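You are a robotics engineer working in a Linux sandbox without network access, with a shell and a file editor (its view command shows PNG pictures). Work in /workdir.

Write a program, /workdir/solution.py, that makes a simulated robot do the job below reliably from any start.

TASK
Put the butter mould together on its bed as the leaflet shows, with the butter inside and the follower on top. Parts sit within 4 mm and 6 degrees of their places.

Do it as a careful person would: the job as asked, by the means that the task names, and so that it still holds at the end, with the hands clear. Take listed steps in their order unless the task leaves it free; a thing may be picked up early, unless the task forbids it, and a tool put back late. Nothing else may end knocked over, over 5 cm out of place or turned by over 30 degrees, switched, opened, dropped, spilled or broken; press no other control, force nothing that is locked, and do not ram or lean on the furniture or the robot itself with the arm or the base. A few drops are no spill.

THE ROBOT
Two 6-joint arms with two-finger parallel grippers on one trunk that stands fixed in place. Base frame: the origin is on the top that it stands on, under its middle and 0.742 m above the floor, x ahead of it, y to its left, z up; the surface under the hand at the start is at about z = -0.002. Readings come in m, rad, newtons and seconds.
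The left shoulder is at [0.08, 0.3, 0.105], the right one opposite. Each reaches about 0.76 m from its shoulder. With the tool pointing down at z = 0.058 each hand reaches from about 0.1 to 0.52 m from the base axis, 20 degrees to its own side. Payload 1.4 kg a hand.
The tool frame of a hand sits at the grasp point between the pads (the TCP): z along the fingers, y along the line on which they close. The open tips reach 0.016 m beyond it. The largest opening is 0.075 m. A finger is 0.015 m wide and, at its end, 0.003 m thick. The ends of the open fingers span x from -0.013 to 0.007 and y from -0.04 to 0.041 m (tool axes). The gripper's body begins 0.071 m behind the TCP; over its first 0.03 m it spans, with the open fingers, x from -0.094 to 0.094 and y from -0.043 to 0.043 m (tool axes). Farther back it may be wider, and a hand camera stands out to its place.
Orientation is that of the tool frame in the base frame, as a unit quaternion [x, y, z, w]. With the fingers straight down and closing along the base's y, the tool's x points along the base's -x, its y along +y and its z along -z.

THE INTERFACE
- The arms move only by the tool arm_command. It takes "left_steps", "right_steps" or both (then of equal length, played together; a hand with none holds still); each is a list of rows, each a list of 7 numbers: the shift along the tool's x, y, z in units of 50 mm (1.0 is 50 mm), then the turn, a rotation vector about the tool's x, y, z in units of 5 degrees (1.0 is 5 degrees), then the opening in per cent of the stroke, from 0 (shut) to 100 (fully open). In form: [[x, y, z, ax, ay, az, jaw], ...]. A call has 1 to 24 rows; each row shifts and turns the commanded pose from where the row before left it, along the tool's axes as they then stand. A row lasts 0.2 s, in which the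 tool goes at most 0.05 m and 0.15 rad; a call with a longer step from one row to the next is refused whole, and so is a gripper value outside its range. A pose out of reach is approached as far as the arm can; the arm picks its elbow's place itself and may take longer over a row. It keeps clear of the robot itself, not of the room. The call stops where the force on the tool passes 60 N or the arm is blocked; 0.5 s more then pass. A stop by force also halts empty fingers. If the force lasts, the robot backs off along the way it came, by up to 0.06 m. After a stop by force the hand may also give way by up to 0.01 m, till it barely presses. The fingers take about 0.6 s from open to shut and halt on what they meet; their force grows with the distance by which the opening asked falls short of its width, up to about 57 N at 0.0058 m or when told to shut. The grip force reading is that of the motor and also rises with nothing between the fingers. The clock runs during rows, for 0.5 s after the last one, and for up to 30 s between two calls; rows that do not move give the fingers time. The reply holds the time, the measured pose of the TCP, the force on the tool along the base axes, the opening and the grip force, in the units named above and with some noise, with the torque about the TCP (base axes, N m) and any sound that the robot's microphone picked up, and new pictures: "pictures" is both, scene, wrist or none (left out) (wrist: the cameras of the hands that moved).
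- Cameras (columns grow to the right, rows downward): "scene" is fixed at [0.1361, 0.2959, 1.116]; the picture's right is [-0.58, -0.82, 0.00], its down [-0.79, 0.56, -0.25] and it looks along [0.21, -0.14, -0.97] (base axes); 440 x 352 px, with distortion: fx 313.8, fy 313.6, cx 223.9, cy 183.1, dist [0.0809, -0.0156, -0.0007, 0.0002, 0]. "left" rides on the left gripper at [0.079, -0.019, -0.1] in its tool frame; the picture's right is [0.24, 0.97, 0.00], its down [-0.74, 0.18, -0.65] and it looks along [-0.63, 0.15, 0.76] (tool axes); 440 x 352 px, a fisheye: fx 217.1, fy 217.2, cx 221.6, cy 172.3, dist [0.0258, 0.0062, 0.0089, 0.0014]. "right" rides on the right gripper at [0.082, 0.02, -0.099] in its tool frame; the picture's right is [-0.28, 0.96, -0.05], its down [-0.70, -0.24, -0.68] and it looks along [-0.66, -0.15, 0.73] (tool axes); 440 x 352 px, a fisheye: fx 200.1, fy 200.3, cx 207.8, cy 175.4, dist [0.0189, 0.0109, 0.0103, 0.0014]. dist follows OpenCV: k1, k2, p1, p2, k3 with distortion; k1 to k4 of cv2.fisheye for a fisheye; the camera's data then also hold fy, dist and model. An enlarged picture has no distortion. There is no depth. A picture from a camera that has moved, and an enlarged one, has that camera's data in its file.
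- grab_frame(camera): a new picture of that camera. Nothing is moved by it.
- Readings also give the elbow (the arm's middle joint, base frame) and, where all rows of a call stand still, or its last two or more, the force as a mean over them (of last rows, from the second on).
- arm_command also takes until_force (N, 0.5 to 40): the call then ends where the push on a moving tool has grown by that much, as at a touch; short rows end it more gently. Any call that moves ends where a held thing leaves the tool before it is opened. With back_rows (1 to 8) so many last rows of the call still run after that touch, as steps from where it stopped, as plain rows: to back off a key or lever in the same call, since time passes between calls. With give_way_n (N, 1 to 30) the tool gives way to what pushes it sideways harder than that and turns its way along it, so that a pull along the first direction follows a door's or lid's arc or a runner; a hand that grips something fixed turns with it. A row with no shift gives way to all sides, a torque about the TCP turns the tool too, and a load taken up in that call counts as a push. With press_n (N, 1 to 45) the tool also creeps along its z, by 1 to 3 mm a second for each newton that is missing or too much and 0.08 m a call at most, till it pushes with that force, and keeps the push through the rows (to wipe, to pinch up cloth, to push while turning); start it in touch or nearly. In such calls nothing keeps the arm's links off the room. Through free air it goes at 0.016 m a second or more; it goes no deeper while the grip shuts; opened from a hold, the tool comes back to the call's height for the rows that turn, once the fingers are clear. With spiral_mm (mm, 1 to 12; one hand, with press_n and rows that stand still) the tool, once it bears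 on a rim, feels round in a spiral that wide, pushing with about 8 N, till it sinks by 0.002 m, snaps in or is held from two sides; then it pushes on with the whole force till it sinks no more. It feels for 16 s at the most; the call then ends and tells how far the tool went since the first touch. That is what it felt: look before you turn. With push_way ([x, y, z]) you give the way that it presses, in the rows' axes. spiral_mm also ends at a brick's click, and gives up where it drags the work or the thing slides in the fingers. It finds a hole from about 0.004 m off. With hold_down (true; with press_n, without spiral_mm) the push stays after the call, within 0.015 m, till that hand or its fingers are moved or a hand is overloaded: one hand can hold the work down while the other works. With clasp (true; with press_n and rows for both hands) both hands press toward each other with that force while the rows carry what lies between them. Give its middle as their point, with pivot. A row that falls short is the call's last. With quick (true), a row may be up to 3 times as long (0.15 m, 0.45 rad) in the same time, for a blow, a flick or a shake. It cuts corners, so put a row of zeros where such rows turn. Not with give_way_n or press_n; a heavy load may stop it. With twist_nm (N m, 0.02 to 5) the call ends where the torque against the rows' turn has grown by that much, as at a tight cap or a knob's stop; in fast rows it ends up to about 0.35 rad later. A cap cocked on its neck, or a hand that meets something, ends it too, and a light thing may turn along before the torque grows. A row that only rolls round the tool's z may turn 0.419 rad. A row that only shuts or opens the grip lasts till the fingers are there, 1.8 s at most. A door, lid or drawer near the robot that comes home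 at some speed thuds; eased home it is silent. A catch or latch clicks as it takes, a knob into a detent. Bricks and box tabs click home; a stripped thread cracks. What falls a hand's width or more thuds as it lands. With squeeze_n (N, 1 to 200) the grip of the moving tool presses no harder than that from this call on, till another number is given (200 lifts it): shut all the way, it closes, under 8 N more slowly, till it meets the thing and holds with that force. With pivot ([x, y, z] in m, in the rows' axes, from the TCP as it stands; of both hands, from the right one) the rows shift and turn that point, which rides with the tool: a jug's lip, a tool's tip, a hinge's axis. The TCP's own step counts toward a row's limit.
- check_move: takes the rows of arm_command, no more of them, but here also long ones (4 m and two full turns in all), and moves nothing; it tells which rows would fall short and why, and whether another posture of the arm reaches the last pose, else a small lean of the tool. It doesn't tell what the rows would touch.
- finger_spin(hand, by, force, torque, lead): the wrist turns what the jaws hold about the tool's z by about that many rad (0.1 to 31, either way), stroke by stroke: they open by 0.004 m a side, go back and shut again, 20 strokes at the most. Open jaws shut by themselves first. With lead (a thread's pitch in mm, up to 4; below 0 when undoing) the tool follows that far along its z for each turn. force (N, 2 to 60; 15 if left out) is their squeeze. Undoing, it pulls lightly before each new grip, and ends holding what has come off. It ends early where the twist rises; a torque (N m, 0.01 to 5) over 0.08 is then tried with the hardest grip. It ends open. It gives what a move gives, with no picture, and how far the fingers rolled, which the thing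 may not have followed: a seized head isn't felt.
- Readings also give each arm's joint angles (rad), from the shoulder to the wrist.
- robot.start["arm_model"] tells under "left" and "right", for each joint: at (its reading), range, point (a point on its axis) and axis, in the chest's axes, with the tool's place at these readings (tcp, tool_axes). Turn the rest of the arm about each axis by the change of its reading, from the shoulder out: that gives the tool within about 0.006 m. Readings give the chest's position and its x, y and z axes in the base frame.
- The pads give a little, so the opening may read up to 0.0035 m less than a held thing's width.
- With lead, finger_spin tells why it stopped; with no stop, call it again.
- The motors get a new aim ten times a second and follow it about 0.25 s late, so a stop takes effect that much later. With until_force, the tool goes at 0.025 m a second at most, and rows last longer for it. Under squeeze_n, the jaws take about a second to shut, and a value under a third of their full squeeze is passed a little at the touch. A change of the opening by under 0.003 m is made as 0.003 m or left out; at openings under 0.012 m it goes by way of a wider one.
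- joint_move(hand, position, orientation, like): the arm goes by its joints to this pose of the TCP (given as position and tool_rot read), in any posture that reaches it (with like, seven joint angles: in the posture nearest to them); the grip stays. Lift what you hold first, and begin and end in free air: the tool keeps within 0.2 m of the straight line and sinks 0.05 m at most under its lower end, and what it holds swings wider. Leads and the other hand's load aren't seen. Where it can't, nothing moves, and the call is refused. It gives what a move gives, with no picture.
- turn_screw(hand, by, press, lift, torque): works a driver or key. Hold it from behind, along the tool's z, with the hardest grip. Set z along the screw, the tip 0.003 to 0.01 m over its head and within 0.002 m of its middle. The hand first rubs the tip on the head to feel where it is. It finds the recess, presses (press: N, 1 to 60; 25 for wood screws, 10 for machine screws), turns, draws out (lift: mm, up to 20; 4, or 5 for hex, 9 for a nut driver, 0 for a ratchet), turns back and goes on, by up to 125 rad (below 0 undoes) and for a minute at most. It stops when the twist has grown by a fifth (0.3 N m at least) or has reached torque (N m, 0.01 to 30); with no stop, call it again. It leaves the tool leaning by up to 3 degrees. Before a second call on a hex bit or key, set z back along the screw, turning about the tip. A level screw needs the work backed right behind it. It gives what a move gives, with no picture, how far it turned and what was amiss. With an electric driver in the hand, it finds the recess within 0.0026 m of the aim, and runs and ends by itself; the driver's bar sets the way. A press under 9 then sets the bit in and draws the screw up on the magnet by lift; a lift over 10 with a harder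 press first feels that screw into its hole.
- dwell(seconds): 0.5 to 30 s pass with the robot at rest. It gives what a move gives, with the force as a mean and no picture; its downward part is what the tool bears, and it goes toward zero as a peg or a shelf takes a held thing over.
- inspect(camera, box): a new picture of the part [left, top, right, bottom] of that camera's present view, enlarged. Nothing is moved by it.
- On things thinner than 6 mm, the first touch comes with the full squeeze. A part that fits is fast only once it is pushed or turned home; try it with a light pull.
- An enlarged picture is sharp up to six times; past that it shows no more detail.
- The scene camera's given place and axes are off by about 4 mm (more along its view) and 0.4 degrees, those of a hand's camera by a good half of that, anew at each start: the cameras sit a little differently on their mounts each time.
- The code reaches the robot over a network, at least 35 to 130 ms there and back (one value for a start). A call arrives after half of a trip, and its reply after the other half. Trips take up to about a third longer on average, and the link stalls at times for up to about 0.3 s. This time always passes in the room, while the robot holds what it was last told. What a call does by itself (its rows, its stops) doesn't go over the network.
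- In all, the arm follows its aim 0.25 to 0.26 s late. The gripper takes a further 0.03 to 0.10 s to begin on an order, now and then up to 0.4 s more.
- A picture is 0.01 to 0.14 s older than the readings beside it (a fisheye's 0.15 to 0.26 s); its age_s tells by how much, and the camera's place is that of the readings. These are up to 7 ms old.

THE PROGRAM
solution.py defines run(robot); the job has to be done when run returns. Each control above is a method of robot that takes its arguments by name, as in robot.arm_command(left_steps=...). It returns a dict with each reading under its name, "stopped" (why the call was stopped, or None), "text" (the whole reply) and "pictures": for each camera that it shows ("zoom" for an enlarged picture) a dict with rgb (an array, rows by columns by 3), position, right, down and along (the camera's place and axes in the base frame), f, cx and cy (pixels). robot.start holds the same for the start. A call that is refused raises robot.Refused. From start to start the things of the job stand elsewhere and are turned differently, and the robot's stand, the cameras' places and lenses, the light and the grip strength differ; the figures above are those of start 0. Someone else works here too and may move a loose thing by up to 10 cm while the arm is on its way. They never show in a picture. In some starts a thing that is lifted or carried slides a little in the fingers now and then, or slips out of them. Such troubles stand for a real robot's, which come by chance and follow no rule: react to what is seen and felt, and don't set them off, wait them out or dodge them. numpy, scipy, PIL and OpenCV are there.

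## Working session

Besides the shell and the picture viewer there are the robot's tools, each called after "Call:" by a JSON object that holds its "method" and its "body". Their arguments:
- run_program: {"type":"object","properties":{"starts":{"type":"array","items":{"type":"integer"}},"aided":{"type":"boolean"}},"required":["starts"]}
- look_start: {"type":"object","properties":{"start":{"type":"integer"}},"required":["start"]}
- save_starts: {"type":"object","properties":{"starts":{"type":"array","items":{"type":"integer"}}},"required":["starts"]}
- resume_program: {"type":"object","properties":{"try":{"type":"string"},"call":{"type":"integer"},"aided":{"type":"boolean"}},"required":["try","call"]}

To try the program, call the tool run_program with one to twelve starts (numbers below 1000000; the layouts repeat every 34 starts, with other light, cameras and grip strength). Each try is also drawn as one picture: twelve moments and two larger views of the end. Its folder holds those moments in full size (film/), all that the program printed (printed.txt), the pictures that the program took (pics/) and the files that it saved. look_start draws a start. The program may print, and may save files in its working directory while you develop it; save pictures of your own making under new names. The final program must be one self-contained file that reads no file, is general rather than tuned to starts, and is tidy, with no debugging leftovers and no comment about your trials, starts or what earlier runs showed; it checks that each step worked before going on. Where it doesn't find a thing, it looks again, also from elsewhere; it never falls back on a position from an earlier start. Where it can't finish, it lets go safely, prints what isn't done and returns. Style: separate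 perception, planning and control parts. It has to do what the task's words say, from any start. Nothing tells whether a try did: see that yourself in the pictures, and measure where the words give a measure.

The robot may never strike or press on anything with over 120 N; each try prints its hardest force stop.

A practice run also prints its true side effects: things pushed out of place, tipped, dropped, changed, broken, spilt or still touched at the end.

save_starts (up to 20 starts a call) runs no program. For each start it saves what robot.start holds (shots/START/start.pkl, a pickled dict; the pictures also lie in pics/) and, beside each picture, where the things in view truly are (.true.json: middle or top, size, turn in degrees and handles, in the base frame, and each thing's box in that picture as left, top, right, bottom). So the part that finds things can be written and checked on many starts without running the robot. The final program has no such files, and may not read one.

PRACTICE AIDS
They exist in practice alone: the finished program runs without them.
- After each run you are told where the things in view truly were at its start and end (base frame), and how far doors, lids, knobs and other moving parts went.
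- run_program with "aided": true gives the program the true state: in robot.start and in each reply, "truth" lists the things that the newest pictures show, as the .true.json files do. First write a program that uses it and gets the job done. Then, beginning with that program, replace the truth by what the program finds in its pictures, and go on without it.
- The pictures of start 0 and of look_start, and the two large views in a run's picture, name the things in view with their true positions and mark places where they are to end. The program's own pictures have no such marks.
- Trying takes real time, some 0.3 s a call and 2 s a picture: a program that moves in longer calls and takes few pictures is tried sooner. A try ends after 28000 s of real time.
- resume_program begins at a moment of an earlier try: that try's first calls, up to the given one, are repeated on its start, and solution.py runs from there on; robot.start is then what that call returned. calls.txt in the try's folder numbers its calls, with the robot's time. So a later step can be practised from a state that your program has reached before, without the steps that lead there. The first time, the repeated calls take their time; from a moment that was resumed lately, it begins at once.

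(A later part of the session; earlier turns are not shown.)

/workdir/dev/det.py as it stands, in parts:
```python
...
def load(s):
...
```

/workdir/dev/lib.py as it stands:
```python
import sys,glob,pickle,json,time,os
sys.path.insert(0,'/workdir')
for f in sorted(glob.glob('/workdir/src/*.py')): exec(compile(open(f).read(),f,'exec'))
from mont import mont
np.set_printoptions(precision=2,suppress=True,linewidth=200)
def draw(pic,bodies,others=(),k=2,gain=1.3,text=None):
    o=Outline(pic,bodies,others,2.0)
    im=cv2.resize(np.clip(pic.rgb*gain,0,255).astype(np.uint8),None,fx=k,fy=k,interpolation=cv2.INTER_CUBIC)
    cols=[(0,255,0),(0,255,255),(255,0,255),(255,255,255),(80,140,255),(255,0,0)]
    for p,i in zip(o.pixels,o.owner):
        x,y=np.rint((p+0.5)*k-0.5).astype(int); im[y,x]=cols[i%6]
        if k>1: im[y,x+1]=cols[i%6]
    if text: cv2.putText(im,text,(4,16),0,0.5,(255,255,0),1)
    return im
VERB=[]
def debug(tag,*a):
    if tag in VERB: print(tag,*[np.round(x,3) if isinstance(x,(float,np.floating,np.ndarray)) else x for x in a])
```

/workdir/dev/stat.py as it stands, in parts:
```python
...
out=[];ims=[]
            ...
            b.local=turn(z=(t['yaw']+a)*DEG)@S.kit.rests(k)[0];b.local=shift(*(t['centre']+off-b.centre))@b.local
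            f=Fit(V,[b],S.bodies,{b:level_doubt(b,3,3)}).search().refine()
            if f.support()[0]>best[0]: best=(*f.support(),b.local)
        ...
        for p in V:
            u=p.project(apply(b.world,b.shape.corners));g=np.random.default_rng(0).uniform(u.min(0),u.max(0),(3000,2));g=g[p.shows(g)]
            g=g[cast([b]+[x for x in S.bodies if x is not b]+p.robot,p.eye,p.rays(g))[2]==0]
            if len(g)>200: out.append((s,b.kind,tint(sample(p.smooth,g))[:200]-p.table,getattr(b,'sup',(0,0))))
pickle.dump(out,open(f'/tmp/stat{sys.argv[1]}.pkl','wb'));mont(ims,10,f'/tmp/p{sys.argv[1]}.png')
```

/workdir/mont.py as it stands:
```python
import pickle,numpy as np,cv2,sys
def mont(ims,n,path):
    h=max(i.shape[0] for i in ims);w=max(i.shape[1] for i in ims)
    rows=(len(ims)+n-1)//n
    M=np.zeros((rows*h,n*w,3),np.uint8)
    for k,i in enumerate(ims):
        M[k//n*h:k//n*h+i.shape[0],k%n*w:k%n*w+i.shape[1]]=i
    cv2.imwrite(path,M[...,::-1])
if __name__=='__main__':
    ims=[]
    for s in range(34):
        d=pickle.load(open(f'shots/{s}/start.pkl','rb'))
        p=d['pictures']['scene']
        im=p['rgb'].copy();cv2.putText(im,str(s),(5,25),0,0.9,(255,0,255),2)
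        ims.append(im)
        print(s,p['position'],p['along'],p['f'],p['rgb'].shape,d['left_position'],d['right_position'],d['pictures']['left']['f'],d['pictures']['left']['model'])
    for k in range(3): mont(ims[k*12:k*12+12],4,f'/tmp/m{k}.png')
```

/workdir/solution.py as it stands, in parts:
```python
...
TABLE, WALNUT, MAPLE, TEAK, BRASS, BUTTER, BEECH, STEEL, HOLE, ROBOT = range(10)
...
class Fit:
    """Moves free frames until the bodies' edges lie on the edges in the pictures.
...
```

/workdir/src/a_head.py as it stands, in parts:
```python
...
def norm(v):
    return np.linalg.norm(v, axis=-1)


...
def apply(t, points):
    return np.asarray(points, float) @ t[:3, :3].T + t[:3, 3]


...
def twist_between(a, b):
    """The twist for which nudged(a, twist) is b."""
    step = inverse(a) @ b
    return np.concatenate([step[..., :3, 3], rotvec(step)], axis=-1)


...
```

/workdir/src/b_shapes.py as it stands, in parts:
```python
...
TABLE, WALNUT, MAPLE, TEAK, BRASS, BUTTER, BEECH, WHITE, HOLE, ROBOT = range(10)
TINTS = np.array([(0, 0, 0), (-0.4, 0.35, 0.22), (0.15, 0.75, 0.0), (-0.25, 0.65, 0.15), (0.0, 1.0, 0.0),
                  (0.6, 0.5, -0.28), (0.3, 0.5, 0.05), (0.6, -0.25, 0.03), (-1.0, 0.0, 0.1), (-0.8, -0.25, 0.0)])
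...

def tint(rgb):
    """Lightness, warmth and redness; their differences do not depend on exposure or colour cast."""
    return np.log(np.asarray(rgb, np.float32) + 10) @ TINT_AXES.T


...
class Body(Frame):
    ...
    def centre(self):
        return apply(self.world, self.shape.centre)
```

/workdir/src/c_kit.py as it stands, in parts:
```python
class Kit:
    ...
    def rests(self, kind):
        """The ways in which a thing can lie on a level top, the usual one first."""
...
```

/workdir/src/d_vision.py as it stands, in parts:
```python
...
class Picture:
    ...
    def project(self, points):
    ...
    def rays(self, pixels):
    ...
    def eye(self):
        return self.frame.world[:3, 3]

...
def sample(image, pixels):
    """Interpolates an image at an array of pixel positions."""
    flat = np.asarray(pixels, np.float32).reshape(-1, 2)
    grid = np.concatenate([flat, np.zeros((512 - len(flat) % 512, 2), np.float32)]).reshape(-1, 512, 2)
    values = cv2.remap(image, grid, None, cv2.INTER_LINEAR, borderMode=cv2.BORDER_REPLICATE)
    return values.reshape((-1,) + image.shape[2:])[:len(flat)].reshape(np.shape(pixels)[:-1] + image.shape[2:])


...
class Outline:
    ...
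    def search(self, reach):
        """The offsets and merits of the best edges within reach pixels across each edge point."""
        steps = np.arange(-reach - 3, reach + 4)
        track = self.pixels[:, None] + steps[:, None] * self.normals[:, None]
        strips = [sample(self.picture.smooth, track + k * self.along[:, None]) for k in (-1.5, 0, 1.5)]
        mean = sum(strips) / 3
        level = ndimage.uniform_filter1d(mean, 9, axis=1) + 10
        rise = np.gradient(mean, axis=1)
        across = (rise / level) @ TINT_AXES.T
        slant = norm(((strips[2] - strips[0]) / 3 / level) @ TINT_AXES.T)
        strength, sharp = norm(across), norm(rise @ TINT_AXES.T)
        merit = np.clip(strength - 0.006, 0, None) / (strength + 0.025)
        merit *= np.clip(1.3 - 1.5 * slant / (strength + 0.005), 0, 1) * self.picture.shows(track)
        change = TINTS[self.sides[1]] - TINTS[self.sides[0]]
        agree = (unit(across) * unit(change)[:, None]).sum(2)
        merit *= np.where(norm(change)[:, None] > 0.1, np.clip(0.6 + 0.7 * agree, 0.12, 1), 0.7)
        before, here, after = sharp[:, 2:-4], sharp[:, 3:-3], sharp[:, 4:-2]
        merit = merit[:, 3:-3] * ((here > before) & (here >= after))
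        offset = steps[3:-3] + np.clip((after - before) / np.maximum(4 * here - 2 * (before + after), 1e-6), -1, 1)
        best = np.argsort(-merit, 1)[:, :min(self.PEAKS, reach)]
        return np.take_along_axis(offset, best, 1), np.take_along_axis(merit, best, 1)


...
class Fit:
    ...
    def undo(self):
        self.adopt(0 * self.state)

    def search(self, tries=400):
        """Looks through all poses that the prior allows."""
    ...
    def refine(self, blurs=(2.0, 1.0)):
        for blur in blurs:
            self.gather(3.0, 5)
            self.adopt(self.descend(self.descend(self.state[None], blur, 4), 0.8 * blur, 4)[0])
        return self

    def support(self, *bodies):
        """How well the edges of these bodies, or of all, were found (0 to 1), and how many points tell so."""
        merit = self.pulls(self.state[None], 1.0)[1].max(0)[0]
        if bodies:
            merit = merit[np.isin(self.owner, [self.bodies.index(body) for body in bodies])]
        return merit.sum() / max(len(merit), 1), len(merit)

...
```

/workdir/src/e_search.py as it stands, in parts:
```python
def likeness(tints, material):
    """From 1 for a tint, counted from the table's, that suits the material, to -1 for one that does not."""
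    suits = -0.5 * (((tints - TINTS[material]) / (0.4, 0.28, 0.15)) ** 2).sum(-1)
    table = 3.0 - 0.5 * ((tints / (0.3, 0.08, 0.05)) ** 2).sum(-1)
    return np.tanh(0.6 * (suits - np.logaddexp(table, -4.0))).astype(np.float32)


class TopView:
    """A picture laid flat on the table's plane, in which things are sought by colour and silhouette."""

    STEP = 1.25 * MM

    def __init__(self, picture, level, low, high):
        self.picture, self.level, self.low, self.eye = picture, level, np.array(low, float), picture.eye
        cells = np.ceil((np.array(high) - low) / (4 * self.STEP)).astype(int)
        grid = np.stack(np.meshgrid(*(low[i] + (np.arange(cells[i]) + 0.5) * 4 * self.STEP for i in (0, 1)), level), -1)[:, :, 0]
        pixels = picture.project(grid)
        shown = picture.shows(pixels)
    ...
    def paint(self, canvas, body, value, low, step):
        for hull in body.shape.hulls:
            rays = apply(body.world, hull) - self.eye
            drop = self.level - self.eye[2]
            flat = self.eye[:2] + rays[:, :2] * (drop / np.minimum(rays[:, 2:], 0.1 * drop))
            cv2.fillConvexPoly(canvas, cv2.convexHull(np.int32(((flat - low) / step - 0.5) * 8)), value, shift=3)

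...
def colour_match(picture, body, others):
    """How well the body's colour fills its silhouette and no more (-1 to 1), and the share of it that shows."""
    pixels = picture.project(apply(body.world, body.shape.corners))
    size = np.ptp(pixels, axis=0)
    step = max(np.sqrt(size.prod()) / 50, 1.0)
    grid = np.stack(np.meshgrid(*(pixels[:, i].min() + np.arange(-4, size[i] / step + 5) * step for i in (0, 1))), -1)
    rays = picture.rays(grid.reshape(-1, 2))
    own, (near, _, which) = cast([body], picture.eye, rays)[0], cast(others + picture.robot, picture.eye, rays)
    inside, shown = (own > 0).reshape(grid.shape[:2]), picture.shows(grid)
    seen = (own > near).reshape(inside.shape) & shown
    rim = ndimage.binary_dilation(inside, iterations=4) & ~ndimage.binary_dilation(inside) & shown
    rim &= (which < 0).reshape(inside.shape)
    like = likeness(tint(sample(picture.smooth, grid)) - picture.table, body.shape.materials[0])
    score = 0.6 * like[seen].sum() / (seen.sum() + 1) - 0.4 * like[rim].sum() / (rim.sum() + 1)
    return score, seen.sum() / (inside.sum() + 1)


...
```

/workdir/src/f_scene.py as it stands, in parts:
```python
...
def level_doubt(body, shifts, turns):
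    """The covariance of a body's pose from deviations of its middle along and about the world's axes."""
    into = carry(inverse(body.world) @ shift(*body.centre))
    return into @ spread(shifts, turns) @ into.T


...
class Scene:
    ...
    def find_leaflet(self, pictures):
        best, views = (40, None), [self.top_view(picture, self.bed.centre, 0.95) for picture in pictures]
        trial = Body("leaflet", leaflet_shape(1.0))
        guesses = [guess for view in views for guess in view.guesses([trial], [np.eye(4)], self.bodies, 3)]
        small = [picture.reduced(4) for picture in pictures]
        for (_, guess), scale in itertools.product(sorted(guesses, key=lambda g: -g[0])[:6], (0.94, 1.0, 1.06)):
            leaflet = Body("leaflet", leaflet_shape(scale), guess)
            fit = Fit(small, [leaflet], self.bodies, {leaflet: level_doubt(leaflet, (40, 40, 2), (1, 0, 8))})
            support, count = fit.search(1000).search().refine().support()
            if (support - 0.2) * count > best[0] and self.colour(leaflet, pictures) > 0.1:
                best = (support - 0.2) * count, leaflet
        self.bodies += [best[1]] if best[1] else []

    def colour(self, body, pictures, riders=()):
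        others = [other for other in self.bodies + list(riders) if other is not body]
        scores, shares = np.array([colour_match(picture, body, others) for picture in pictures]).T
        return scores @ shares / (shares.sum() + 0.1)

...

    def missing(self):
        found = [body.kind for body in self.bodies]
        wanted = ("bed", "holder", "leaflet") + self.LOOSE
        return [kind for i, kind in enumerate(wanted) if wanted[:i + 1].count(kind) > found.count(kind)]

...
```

View /tmp/a.png

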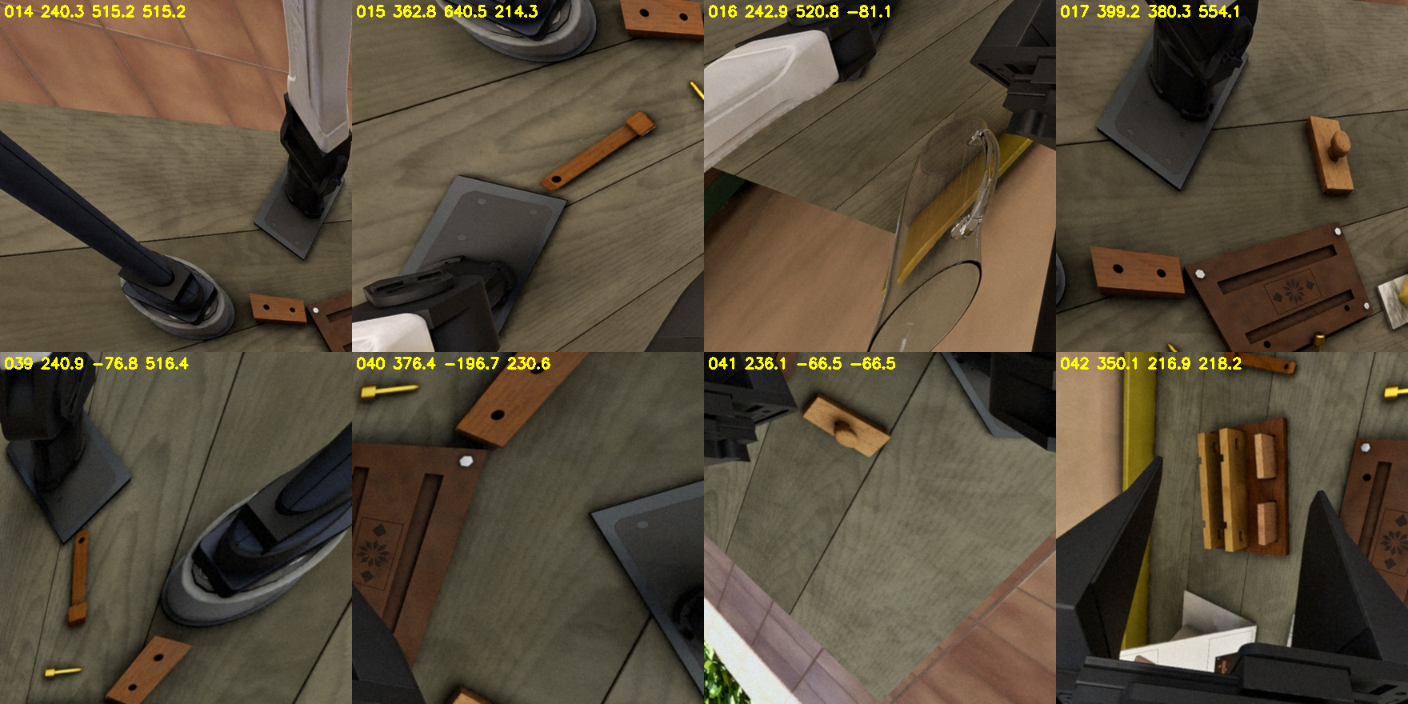

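```bash
cd /workdir && export OMP_NUM_THREADS=1 OPENBLAS_NUM_THREADS=1 && python - <<'E'
s=open('dev/stat.py').read()
s=s.replace("f=Fit(V,[b]","f=Fit(V[:1],[b]").replace('''            u=p.project(apply(b.world,b.shape.corners));g=''','''            f=Fit([p],[b],S.bodies,{b:level_doubt(b,(4,4,1),1)}).search().refine()
            u=p.project(apply(b.world,b.shape.corners));g=''').replace("if len(g)>200: out.append((s,b.kind,tint(sample(p.smooth,g))[:200]-p.table,getattr(b,'sup',(0,0))))","if len(g)>200 and f.support()[0]>.33: out.append((s,b.kind,tint(sample(p.smooth,g))[:200]-p.table,f.support()))\n            f.undo()")
s=s.replace("pickle.dump(out","""    for v in views:
        m=v.shown.astype(np.uint8);w=np.zeros_like(m)
        for b in S.bodies: v.paint(w,b,1,v.low,v.STEP)
        d=cv2.distanceTransform(1-w,2,3);t=v.tints[(m>0)&(d>5)&(d<25)];t=t[abs(t[:,1])<.25]
        if len(t)>200: out.append((s,'table',t[np.random.permutation(len(t))[:200]],(0,0)))
pickle.dump(out""")
open('dev/stat.py','w').write(s)
E
(python dev/stat.py 0 104 107 110 112 115 121 & python dev/stat.py 1 126 129 131 132 133 134; wait) 2>&1 | tail; python - <<'E'
import pickle,numpy as np,cv2
np.set_printoptions(precision=2,suppress=True,linewidth=200)
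o=pickle.load(open('/tmp/stat0.pkl','rb'))+pickle.load(open('/tmp/stat1.pkl','rb'))
im=np.full((500,1200,3),255,np.uint8)
for k,c in zip('holder side end bar bed pin butter follower table'.split(),[(0,0,120),(0,160,255),(0,160,255),(0,0,255),(255,0,255),(0,200,0),(0,230,230),(255,160,0),(0,0,0)]):
    A=np.concatenate([x[2] for x in o if x[1]==k]);M=np.array([np.median(x[2],0) for x in o if x[1]==k]);su=np.array([x[3][0] for x in o if x[1]==k])
    print(k,A.mean(0),A.std(0),'corr',np.corrcoef(A.T)[[0,0,1],[1,2,2]],'range',M.min(0),M.max(0),'sup',np.percentile(su,[0,20,50,100]))
    for a in A[::max(1,len(A)//1500)]:
        cv2.circle(im,(int(100+a[1]*300),int(200-a[0]*150)),1,c,-1);cv2.circle(im,(int(700+a[1]*300),int(200-a[2]*400)),1,c,-1)
cv2.imwrite('/tmp/a.png',im)
E
```

```text
holder [-0.76  0.75  0.05] [0.27 0.22 0.14] corr [ 0.02 -0.41 -0.46] range [-0.9   0.5  -0.12] [-0.6   1.1   0.24] sup [0.54 0.63 0.68 0.78]
side [-0.22  0.56 -0.11] [0.39 0.24 0.14] corr [-0.63  0.13 -0.73] range [-0.67  0.29 -0.37] [0.2  1.03 0.09] sup [0.44 0.53 0.56 0.74]
end [-0.11  0.58 -0.12] [0.3  0.18 0.1 ] corr [-0.73  0.14 -0.54] range [-0.43  0.28 -0.33] [0.3  0.88 0.04] sup [0.36 0.67 0.73 0.88]
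bar [-0.48  0.65  0.02] [0.36 0.25 0.13] corr [-0.05 -0.49 -0.57] range [-0.9   0.34 -0.21] [-0.01  1.26  0.15] sup [0.37 0.48 0.6  0.77]
bed [-0.53  0.4   0.06] [0.3  0.18 0.08] corr [-0.17 -0.28 -0.46] range [-0.66  0.14 -0.1 ] [-0.23  0.7   0.15] sup [0.43 0.52 0.6  0.65]
pin [-0.5   0.7  -0.23] [0.41 0.37 0.17] corr [-0.14 -0.44 -0.73] range [-0.85  0.17 -0.44] [ 0.13  1.16 -0.04] sup [0.33 0.36 0.39 0.61]
butter [ 0.34  0.37 -0.25] [0.23 0.21 0.09] corr [-0.76  0.39 -0.81] range [-0.05  0.08 -0.41] [ 0.65  0.62 -0.08] sup [0.59 0.64 0.73 0.9 ]
follower [-0.01  0.46 -0.08] [0.34 0.15 0.08] corr [-0.67  0.01 -0.29] range [-0.14  0.25 -0.24] [0.29 0.56 0.04] sup [0.36 0.46 0.51 0.68]
table [-0.09  0.01 -0.  ] [0.18 0.05 0.02] corr [-0.55 -0.01 -0.31] range [-0.17 -0.03 -0.02] [0.01 0.03 0.01] sup [0. 0. 0. 0.]
```

View /tmp/a.png

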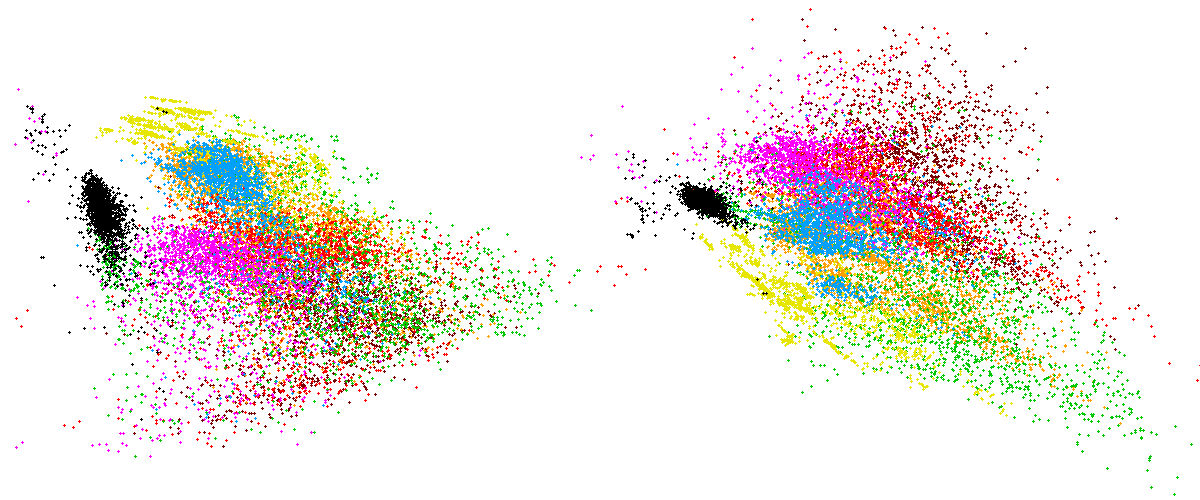

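```bash
cd /workdir && export OMP_NUM_THREADS=1 OPENBLAS_NUM_THREADS=1 && python - <<'E'
s=open('src/b_shapes.py').read()
a=s.index('TINTS = ');b=s.index('\n\ndef tint')
s=s[:a]+'''TINTS, TINT_SPREADS = np.array([       # counted from the table's tint
    [(0.0, 0.0, 0.0), (0.3, 0.055, 0.028)], [(-0.5, 0.3, 0.16), (0.33, 0.2, 0.09)],
    [(-0.15, 0.53, 0.03), (0.4, 0.2, 0.1)], [(-0.55, 0.55, 0.19), (0.4, 0.27, 0.12)],
    [(-0.35, 0.7, -0.07), (0.45, 0.35, 0.1)], [(0.35, 0.44, -0.16), (0.25, 0.2, 0.07)],
    [(0.0, 0.46, 0.04), (0.35, 0.16, 0.09)], [(0.5, -0.1, -0.03), (0.2, 0.12, 0.06)],
    [(-1.2, 0.0, 0.05), (0.4, 0.2, 0.1)], [(-0.8, -0.35, -0.03), (0.4, 0.2, 0.1)]], np.float32).transpose(1, 0, 2)
TINT_AXES = np.array([(0.25, 0.35, 0.15), (0.95, 0.07, -0.87), (0.825, -1.2, 0.375)], np.float32)
'''+s[b:]
open('src/b_shapes.py','w').write(s)
s=open('src/e_search.py').read()
a=s.index('    suits = ');b=s.index('\n\nclass TopView')
s=s[:a]+'''    suits, table = (-0.5 * (((tints - TINTS[i]) / TINT_SPREADS[i]) ** 2).sum(-1) for i in (material, TABLE))
    return np.tanh(0.6 * (suits - np.maximum(table + 2.5, -4.5))).astype(np.float32)
'''+s[b:]
open('src/e_search.py','w').write(s)
s=open('src/f_scene.py').read()
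a=s.index('    def colour(self');b=s.index('    def missing')
s=s[:a]+'''    def evidence(self, picture, group, doubt):
        """Fits a group to one picture and tells how much speaks for it there, or against it if below zero."""
        support, count = Fit([picture], group, self.bodies, {group[0]: doubt}).search().refine().support()
        colour, share = colour_match(picture, group[0], self.bodies + group[1:])
        debug("ev", support, count, colour, share)
        return (support + colour - 0.8 - 2 * max(0.27 - support, 0)) * min(count / 60, 1) * share

    def seek(self, group, views, rests=None):
        """Finds group[0], on which the others ride, anywhere in the views, and adds them to the scene."""
        body, best, tried = group[0], (0.1, None, None), []
        tilt = dict(butter=4, follower=4, pin=8).get(body.kind, 1)
        guesses = [(*guess, view.picture) for view in views
                   for guess in view.guesses(group, rests or self.kit.rests(body.kind), self.bodies, 8)]
        for score, guess, picture in sorted(guesses, key=lambda g: -g[0])[:20]:
            body.local = guess
            doubt = level_doubt(body, (5, 5, tilt / 2), (tilt, tilt, 7))
            worth = self.evidence(picture, group, doubt) if score > 0.3 else -1
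            where = body.local
            if worth < 0 or any(norm(twist_between(old, where) * (20, 20, 20, 1, 1, 1)) < 0.1 for old in tried):
                continue
            tried.append(where)
            for other in [view.picture for view in views if view.picture is not picture]:
                worth += max(self.evidence(other, group, doubt), -0.3)
                body.local = where
            debug("seek", body.kind, score, worth, body.centre)
            if worth > best[0]:
                best = worth, where, doubt
        if best[1] is None:
            return False
        debug("found", body.kind, best[0])
        body.local, body.doubt = best[1], best[2] / 2
        self.bodies += group
        return True

'''+s[b:]
s=s.replace("self.colour(leaflet, pictures) > 0.1","max(np.prod(colour_match(p, leaflet, self.bodies)) for p in pictures) > 0.2")
s=s.replace('''            if (support - 0.2) * count > best[0] and''','''            debug("leaf", _, support, count, leaflet.centre, np.array([colour_match(p, leaflet, self.bodies) for p in pictures]).ravel())
            if (support - 0.2) * count > best[0] and''')
open('src/f_scene.py','w').write(s)
E
(python dev/det.py 0 104 107 110 112 115 121 & python dev/det.py 0 126 129 131 132 133 134; wait) 2>&1 | tail -30;  V=leaf python dev/det.py 0 121 | head -18
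```

```text
126 21s ['follower', 'pin', 'pin'] ['follower', 'pin', 'pin'] scale 0.932 [0.933] lev -3.5 bar 8 bar 9 but 309 blo 9 lea 12 
129 28s ['pin', 'pin'] ['pin', 'pin'] scale 1.073 [1.071] lev -2.5 bar 5 bar 3 but 11 fol 7 hol 5 blo 4 
131 32s ['leaflet', 'pin'] ['pin'] scale 0.927 [0.929] lev -4.3 bar 9 pin 9 bar 9 pin 89 but 9 fol 8 hol 9 blo 9 lea 19 
132 31s ['pin', 'pin'] ['pin', 'pin'] scale 1.053 [1.052] lev -3.9 bar 2 bar 3 but 11 fol 5 hol 4 lea 20 blo 3 
133 30s ['pin'] ['pin'] scale 0.972 [0.971] lev -1.8 bar 6 pin 232 bar 7 pin 7 but 7 fol 10 hol 8 blo 6 
134 32s ['leaflet', 'pin', 'pin'] ['leaflet', 'pin', 'pin'] scale 1.040 [] lev -4.5 
104 35s ['leaflet', 'pin'] ['pin'] scale 1.069 [1.071] lev -3.0 bar 3 pin 4 bar 5 pin 252 but 6 fol 6 hol 4 blo 5 lea 21 
107 27s ['bar', 'pin', 'pin'] ['pin'] scale 1.010 [1.019] lev -4.3 bar 8 pin 8 bar 8 pin 191 but 8 fol 7 lea 37 blo 8 hol 7 
110 39s ['leaflet', 'bar', 'pin', 'pin'] ['leaflet', 'bar', 'pin', 'pin'] scale 0.934 [0.938] lev -5.0 bar 5 bar 225 but 5 fol 4 hol 4 blo 4 
112 28s ['pin', 'pin'] ['pin', 'pin'] scale 1.066 [1.071] lev -4.0 bar 8 bar 7 but 9 fol 10 blo 6 hol 8 
115 40s ['leaflet', 'pin', 'pin'] ['leaflet'] scale 1.030 [1.033] lev -1.4 bar 5 pin 1 bar 6 pin 2 but 4 fol 5 hol 5 blo 4 
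121 31s ['pin', 'pin'] ['pin', 'pin'] scale 0.925 [0.924] lev -4.7 bar 5 bar 5 but 9 fol 6 hol 7 blo 5 lea 38 
leaf 0.492 0.356 107 [0.96 0.14 0.12] [0.4  1.   0.04 0.88 0.   0.  ]
leaf 0.492 0.311 113 [0.95 0.13 0.13] [0.41 1.   0.07 0.85 0.   0.  ]
leaf 0.492 0.223 120 [0.95 0.12 0.14] [-0.08  1.    0.21  0.82  0.    0.  ]
leaf 0.294 0.476 209 [0.84 0.25 0.12] [0.37 1.   0.07 1.   0.5  0.01]
leaf 0.294 0.418 224 [0.82 0.23 0.13] [0.36 1.   0.4  1.   0.53 0.  ]
leaf 0.294 0.5 224 [0.79 0.24 0.14] [0.42 0.99 0.3  0.98 0.44 0.  ]
leaf 0.287 0.115 123 [0.76 0.11 0.12] [0.17 1.   0.3  0.73 0.   0.  ]
leaf 0.287 0.112 127 [0.76 0.11 0.13] [0.14 1.   0.3  0.74 0.   0.  ]
leaf 0.287 0.105 141 [0.71 0.09 0.14] [0.03 1.   0.29 0.69 0.   0.  ]
leaf 0.275 0.199 185 [0.8  0.19 0.12] [0.02 1.   0.28 0.99 0.2  0.  ]
leaf 0.275 0.187 191 [0.81 0.2  0.13] [0.12 1.   0.22 0.99 0.   0.  ]
leaf 0.275 0.199 202 [0.83 0.21 0.14] [0.06 1.   0.2  0.99 0.   0.  ]
leaf 0.259 0.104 178 [0.57 0.04 0.12] [-0.15  0.99 -0.28  0.56 -0.11  0.06]
leaf 0.259 0.116 205 [0.6  0.1  0.13] [-0.07  0.96  0.11  0.96 -0.17  0.05]
leaf 0.259 0.048 182 [0.6  0.06 0.14] [-0.13  0.97 -0.12  0.91 -0.23  0.04]
leaf 0.176 0.11 122 [0.74 0.08 0.12] [0.14 1.   0.29 0.64 0.   0.  ]
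leaf 0.176 0.127 132 [0.76 0.1  0.13] [0.13 1.   0.31 0.72 0.   0.  ]
leaf 0.176 0.251 209 [0.6  0.12 0.14] [0.01 1.   0.03 0.92 0.2  0.  ]
```

```bash
cd /workdir && export OMP_NUM_THREADS=1 OPENBLAS_NUM_THREADS=1 && V="seek ev found" python dev/det.py 0 126 129 > /tmp/o.txt; grep -n found /tmp/o.txt | tr '\n' ' '; head -32 /tmp/o.txt | tr '\n' '|'; echo; echo; tail -40 /tmp/o.txt | tr '\n' '|'
```

```text
13:found holder 0.477 34:found butter 1.002 69:found block 0.622 89:found bar 0.691 103:found bar 0.579 216:found holder 0.981 274:found butter 2.578 314:found follower 1.632 359:found block 1.849 383:found bar 1.533 397:found bar 0.806 ev 0.638 659 0.753 0.51|ev 0.56 539 0.79 0.319|seek holder 0.695 0.477 [ 0.56 -0.25  0.01]|ev 0.257 765 0.546 0.477|ev 0.638 662 0.753 0.51|ev 0.263 752 0.487 0.479|ev 0.262 646 0.489 0.514|ev 0.133 741 0.405 0.472|ev 0.558 541 0.79 0.319|ev 0.213 656 0.618 0.244|ev 0.084 741 0.174 0.407|ev 0.14 623 0.408 0.588|found holder 0.477|ev 0.523 162 0.939 0.999|ev 0.0 0 0.0 0.0|seek butter 0.884 0.662 [ 0.15 -0.05  0.02]|ev 0.528 164 0.94 0.999|ev 0.0 0 0.0 0.0|seek butter 0.884 0.668 [ 0.15 -0.05  0.02]|ev 0.833 116 0.97 0.999|ev 0.0 0 0.0 0.0|seek butter 0.877 1.002 [ 0.15 -0.05  0.01]|ev 0.833 115 0.97 0.999|ev 0.0 0 0.0 0.0|seek butter 0.877 1.002 [ 0.15 -0.05  0.01]|ev 0.229 122 0.423 1.0|ev 0.24 124 0.203 1.0|ev 0.229 118 0.418 1.0|ev 0.227 118 0.419 1.0|ev 0.2 121 0.423 1.0|ev 0.228 121 0.203 1.0|ev 0.192 119 0.427 1.0|

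ev 0.414 81 0.348 0.999|ev 0.369 74 0.315 0.999|ev 0.372 62 0.174 0.998|ev 0.288 108 0.222 0.998|ev 0.426 84 0.256 0.999|ev 0.198 37 0.584 0.996|ev 0.135 40 0.377 0.997|ev 0.167 57 0.304 0.999|ev 0.208 64 0.39 0.999|ev 0.183 58 0.48 0.998|ev 0.186 54 0.43 0.998|ev 0.174 59 0.481 0.998|ev 0.248 51 -0.183 0.998|ev 0.186 54 0.43 0.998|ev 0.183 58 0.48 0.998|ev 0.214 43 0.376 0.997|ev 0.236 90 0.072 0.999|ev 0.329 80 0.267 0.999|ev 0.146 69 0.329 0.998|ev 0.378 53 0.243 0.998|ev 0.414 81 0.348 0.999|ev 0.369 74 0.315 0.999|ev 0.372 62 0.174 0.998|ev 0.288 108 0.222 0.998|ev 0.426 84 0.256 0.999|ev 0.198 37 0.584 0.996|ev 0.135 40 0.377 0.997|ev 0.167 57 0.304 0.999|ev 0.208 64 0.39 0.999|ev 0.183 58 0.48 0.998|ev 0.186 54 0.43 0.998|ev 0.174 59 0.481 0.998|ev 0.248 51 -0.183 0.998|ev 0.186 54 0.43 0.998|ev 0.183 58 0.48 0.998|ev 0.214 43 0.376 0.997|ev 0.236 90 0.072 0.999|ev 0.329 80 0.267 0.999|ev 0.146 69 0.329 0.998|129 26s ['pin', 'pin'] ['pin', 'pin'] scale 1.073 [1.071] lev -2.5 bar 5 bar 3 but 11 fol 7 hol 5 blo 4 |
```

View /tmp/a.png

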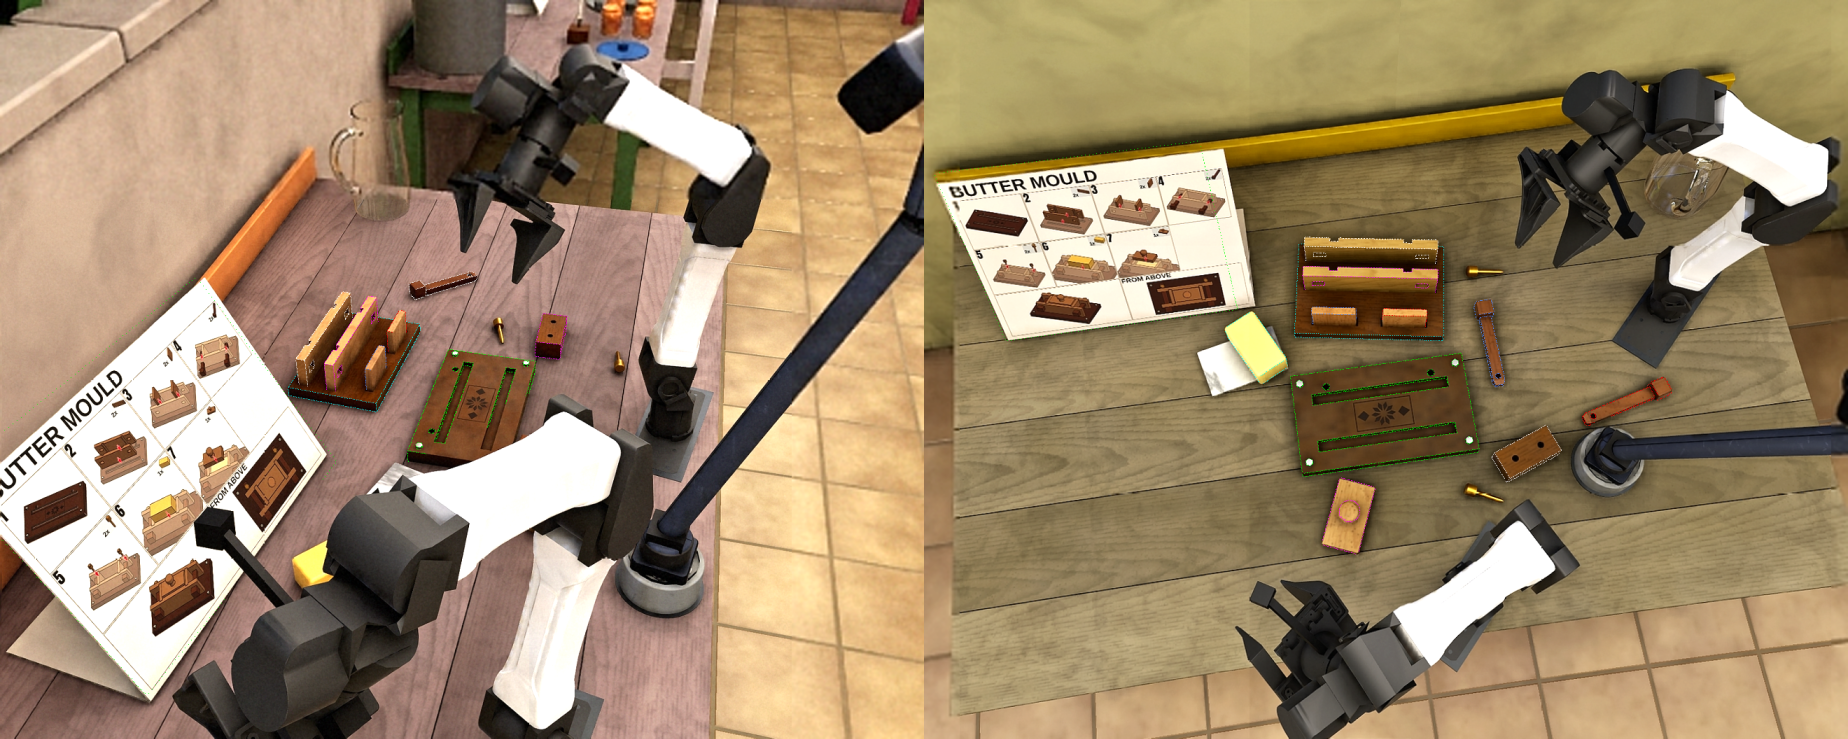

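```bash
cd /workdir && cat > /tmp/t.py <<'E'
exec(open('/workdir/dev/lib.py').read())
log,st=pickle.load(open('runs/008_start20/log.pkl','rb'));ims=[]
def row(rgb):
    t=tint(cv2.GaussianBlur(rgb.astype(np.float32),(0,0),.7));t-=np.median(t,(0,1))
    return [cv2.resize(x,(300,300),interpolation=0) for x in [rgb]+[np.uint8(np.clip(128+t[...,[i,i,i]]*k,0,255)) for i,k in enumerate((100,100,400))]]
for l in [l for l in log if l['tag']=='pinz'][:2]:
    r=l['pic']['rgb'];y,x=np.unravel_index(cv2.blur(r[100:340,100:340,1]*1.-r[100:340,100:340,2],(31,31)).argmax(),(240,240));ims+=row(r[y+20:y+180,x+20:x+180])
log,st,_=pickle.load(open('runs/010_start129/log.pkl','rb'));r=cv2.imdecode(log[0]['pic']['rgb'],1);ims+=row(r[352:422,766:836])
mont(ims,4,'/tmp/a.png')
E
python /tmp/t.py
```

```text
(no output)
```

View /tmp/a.png

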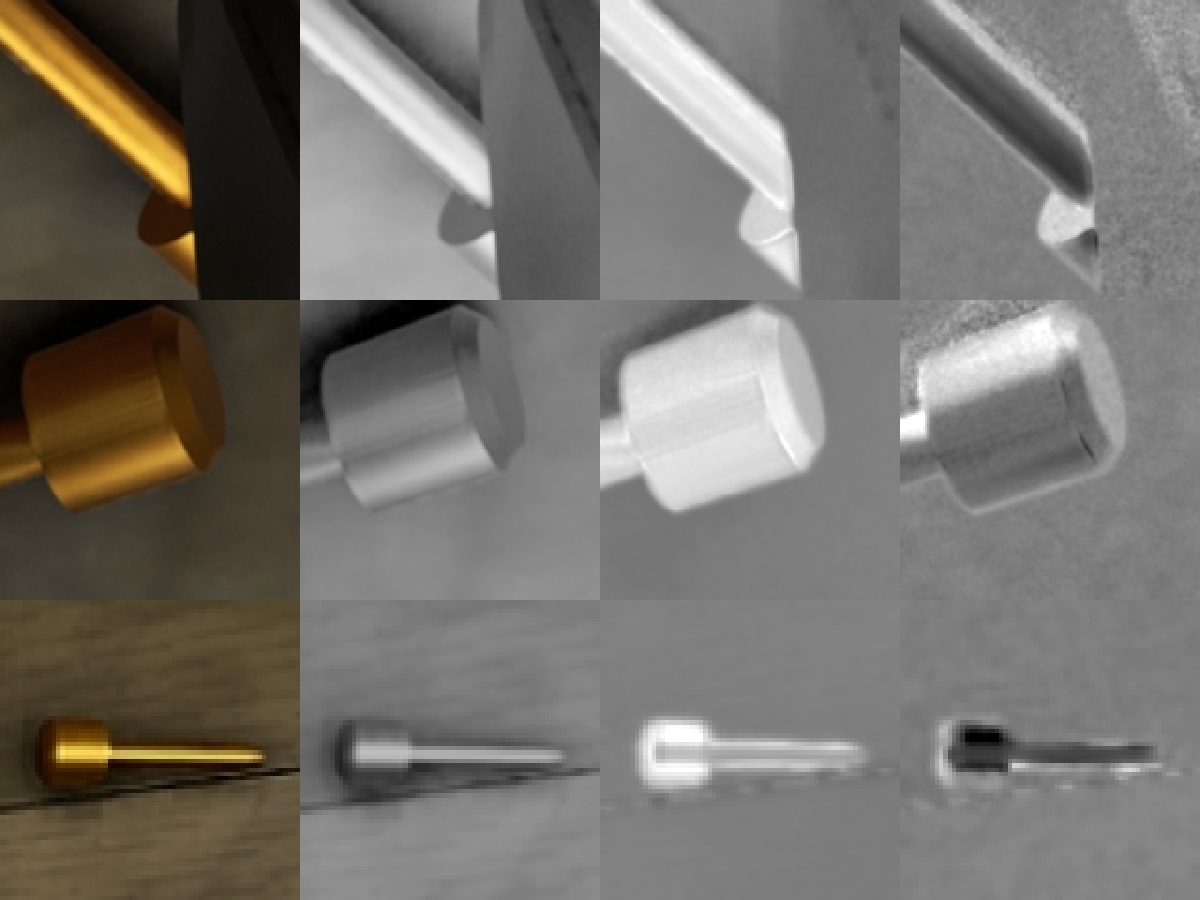

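```bash
cd /workdir && export OMP_NUM_THREADS=1 OPENBLAS_NUM_THREADS=1 && python - <<'E'
s=open('src/d_vision.py').read()
a=s.index('        level = ndimage.uniform');b=s.index('        merit = np.clip(strength')
s=s[:a]+'''        shiny = ((self.sides == BRASS).sum(0) == 1)[:, None, None]      # only warmth tells where brass ends
        level = np.where(shiny, mean, ndimage.uniform_filter1d(mean, 9, axis=1)) + 10
        rise, heed = np.gradient(mean, axis=1), np.where(shiny, (0, 1, 0), 1).astype(np.float32)
        across = (rise / level) @ TINT_AXES.T * heed
        slant = norm(((strips[2] - strips[0]) / 3 / level) @ TINT_AXES.T * heed)
        strength = norm(across)
        sharp = np.where(shiny[..., 0], strength, norm(rise @ TINT_AXES.T))
'''+s[b:]
open('src/d_vision.py','w').write(s)
s=open('src/e_search.py').read()
s=s.replace('''    like = likeness(tint(sample(picture.smooth, grid)) - picture.table, body.shape.materials[0])
''','''    tints = tint(sample(picture.smooth, grid)) - picture.table
    like = likeness(tints, body.shape.materials[0])
    if body.kind == "butter":
        heights = (picture.eye[2] + rays[:, 2] / np.maximum(own, 0.01)).reshape(inside.shape)
        top = ndimage.binary_erosion(seen & (heights > body.centre[2] + 0.018), iterations=3)
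        if top.sum() > 30: debug("top", tints[top].std(0), tints[top].mean(0))
        like -= top.sum() > 30 and tints[top, 0].std() > 0.06
''')
open('src/e_search.py','w').write(s)
E
(V="found top" python dev/det.py 0 104 107 110 112 115 121 >/tmp/o0 & V="found top" python dev/det.py 0 126 129 131 132 133 134 > /tmp/o1; wait) 2>&1 ; cat /tmp/o0 /tmp/o1 | grep -v top | sed 's/found //' | tr '\n' ' ' | sed 's/ 1[0-9][0-9] [0-9]*s/\n&/g'; echo; grep top /tmp/o1 | head -30 | cut -c5-50 | tr '\n' ' '
```

```text
holder 0.41 butter 1.384 follower 1.401 block 1.684 bar 1.954 bar 1.394 pin 1.283 pin 0.82
 104 28s ['leaflet'] [] scale 1.069 [1.071] lev -3.0 bar 3 pin 4 bar 5 pin 6 but 6 fol 6 hol 4 blo 5 lea 21  holder 1.055 butter 2.963 follower 1.637 block 0.943 bar 1.391 pin 1.034 bar 1.019
 107 20s ['bar', 'pin'] ['pin'] scale 1.010 [1.019] lev -4.3 bar 8 pin 9 bar 8 pin 191 but 8 fol 7 lea 37 blo 8 hol 7  holder 0.829 butter 2.2 follower 1.272 block 1.773 bar 1.183 pin 1.132
 110 35s ['leaflet', 'bar', 'pin'] ['leaflet', 'bar', 'pin'] scale 0.934 [0.938] lev -5.0 bar 5 pin 187 bar 225 pin 4 but 5 fol 4 hol 4 blo 4  holder 0.992 butter 2.54 follower 2.05 block 1.875 bar 2.108 bar 1.544 pin 1.309 pin 1.219
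 112 22s [] [] scale 1.066 [1.071] lev -4.0 bar 8 pin 6 bar 7 pin 5 but 9 fol 10 blo 6 hol 8  holder 0.765 butter 2.524 follower 1.336 block 1.626 bar 2.058 bar 1.264 pin 1.072
 115 37s ['leaflet', 'pin'] ['leaflet', 'pin'] scale 1.030 [1.033] lev -1.4 bar 5 pin 4 bar 6 pin 85 but 4 fol 5 hol 5 blo 4  holder 1.063 butter 1.572 follower 1.837 block 1.603 bar 1.263 bar 1.256 pin 1.761 pin 0.949
 121 24s [] [] scale 0.925 [0.924] lev -4.7 bar 5 pin 6 bar 5 pin 5 but 9 fol 6 hol 7 blo 5 lea 38  holder 0.477 butter 0.802 block 0.622 bar 0.691 bar 0.579 pin 0.655 pin 0.429
 126 16s ['follower', 'pin'] ['follower'] scale 0.932 [0.933] lev -3.5 bar 8 pin 6 bar 9 pin 9 but 309 blo 9 lea 12  holder 0.981 butter 2.578 follower 1.632 block 1.849 bar 1.533 bar 0.806 pin 1.522 pin 0.519
 129 18s [] [] scale 1.073 [1.071] lev -2.5 bar 5 pin 6 bar 3 pin 5 but 11 fol 7 hol 5 blo 4  holder 0.706 butter 2.723 follower 1.916 block 2.335 bar 1.546 bar 0.85 pin 1.312 pin 1.189
 131 26s ['leaflet'] [] scale 0.927 [0.929] lev -4.3 bar 9 pin 8 bar 9 pin 9 but 9 fol 8 hol 9 blo 9 lea 19  holder 0.501 butter 1.863 follower 1.728 block 1.805 bar 2.239 bar 1.28 pin 0.983
 132 28s ['pin'] ['pin'] scale 1.053 [1.052] lev -3.9 bar 2 pin 3 bar 3 pin 31 but 11 fol 5 hol 4 lea 20 blo 3  holder 1.065 butter 2.54 follower 1.953 block 1.844 bar 1.802 bar 2.306 pin 1.799 pin 1.374
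 133 25s [] [] scale 0.972 [0.971] lev -1.8 bar 6 pin 6 bar 7 pin 9 but 7 fol 10 hol 8 blo 6  holder 0.86 butter 2.7 follower 1.977 block 1.06 bar 1.353 bar 0.706 pin 1.518 pin 1.072
 134 27s ['leaflet'] ['leaflet'] scale 1.040 [] lev -4.5  
[0.13 0.03 0.01] [ 0.26  0.51 -0.11] [0.13 0.03 0.01] [ 0.26  0.51 -0.11] [0.13 0.03 0.01] [ 0.25  0.51 -0.11] [0.13 0.03 0.01] [ 0.25  0.51 -0.11] [0.02 0.01 0.01] [ 0.29  0.16 -0.14] [0.02 0.01 0.01] [ 0.29  0.16 -0.14] [0.02 0.01 0.01] [ 0.29  0.16 -0.14] [0.02 0.01 0.01] [ 0.29  0.16 -0.14] [0.02 0.01 0.01] [ 0.29  0.16 -0.14] [0.02 0.01 0.01] [ 0.29  0.16 -0.14] [0.04 0.01 0.01] [ 0.28  0.16 -0.13] [0.04 0.01 0.01] [ 0.28  0.16 -0.13] [0.01 0.02 0.01] [ 0.51  0.25 -0.14] [0.04 0.03 0.01] [ 0.51  0.25 -0.15] [0.01 0.02 0.  ] [ 0.45  0.26 -0.15] [0.01 0.02 0.01] [ 0.51  0.25 -0.14] [0.04 0.03 0.01] [ 0.51  0.25 -0.15] [0.01 0.02 0.  ] [ 0.45  0.26 -0.15] [0.03 0.03 0.01] [ 0.51  0.25 -0.15] [0.01 0.02 0.01] [ 0.51  0.25 -0.14] [0.01 0.02 0.  ] [ 0.45  0.26 -0.15] [0.03 0.03 0.01] [ 0.51  0.25 -0.15] [0.01 0.02 0.01] [ 0.51  0.25 -0.14] [0.01 0.02 0.  ] [ 0.45  0.26 -0.15] [0.02 0.02 0.01] [ 0.52  0.24 -0.14] [0.01 0.02 0.01] [ 0.51  0.25 -0.14] [0.02 0.03 0.01] [ 0.45  0.26 -0.15] [0.02 0.02 0.01] [ 0.52  0.24 -0.14] [0.01 0.02 0.01] [ 0.51  0.25 -0.14] [0.03 0.03 0.01] [ 0.45  0.26 -0.15] 
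```

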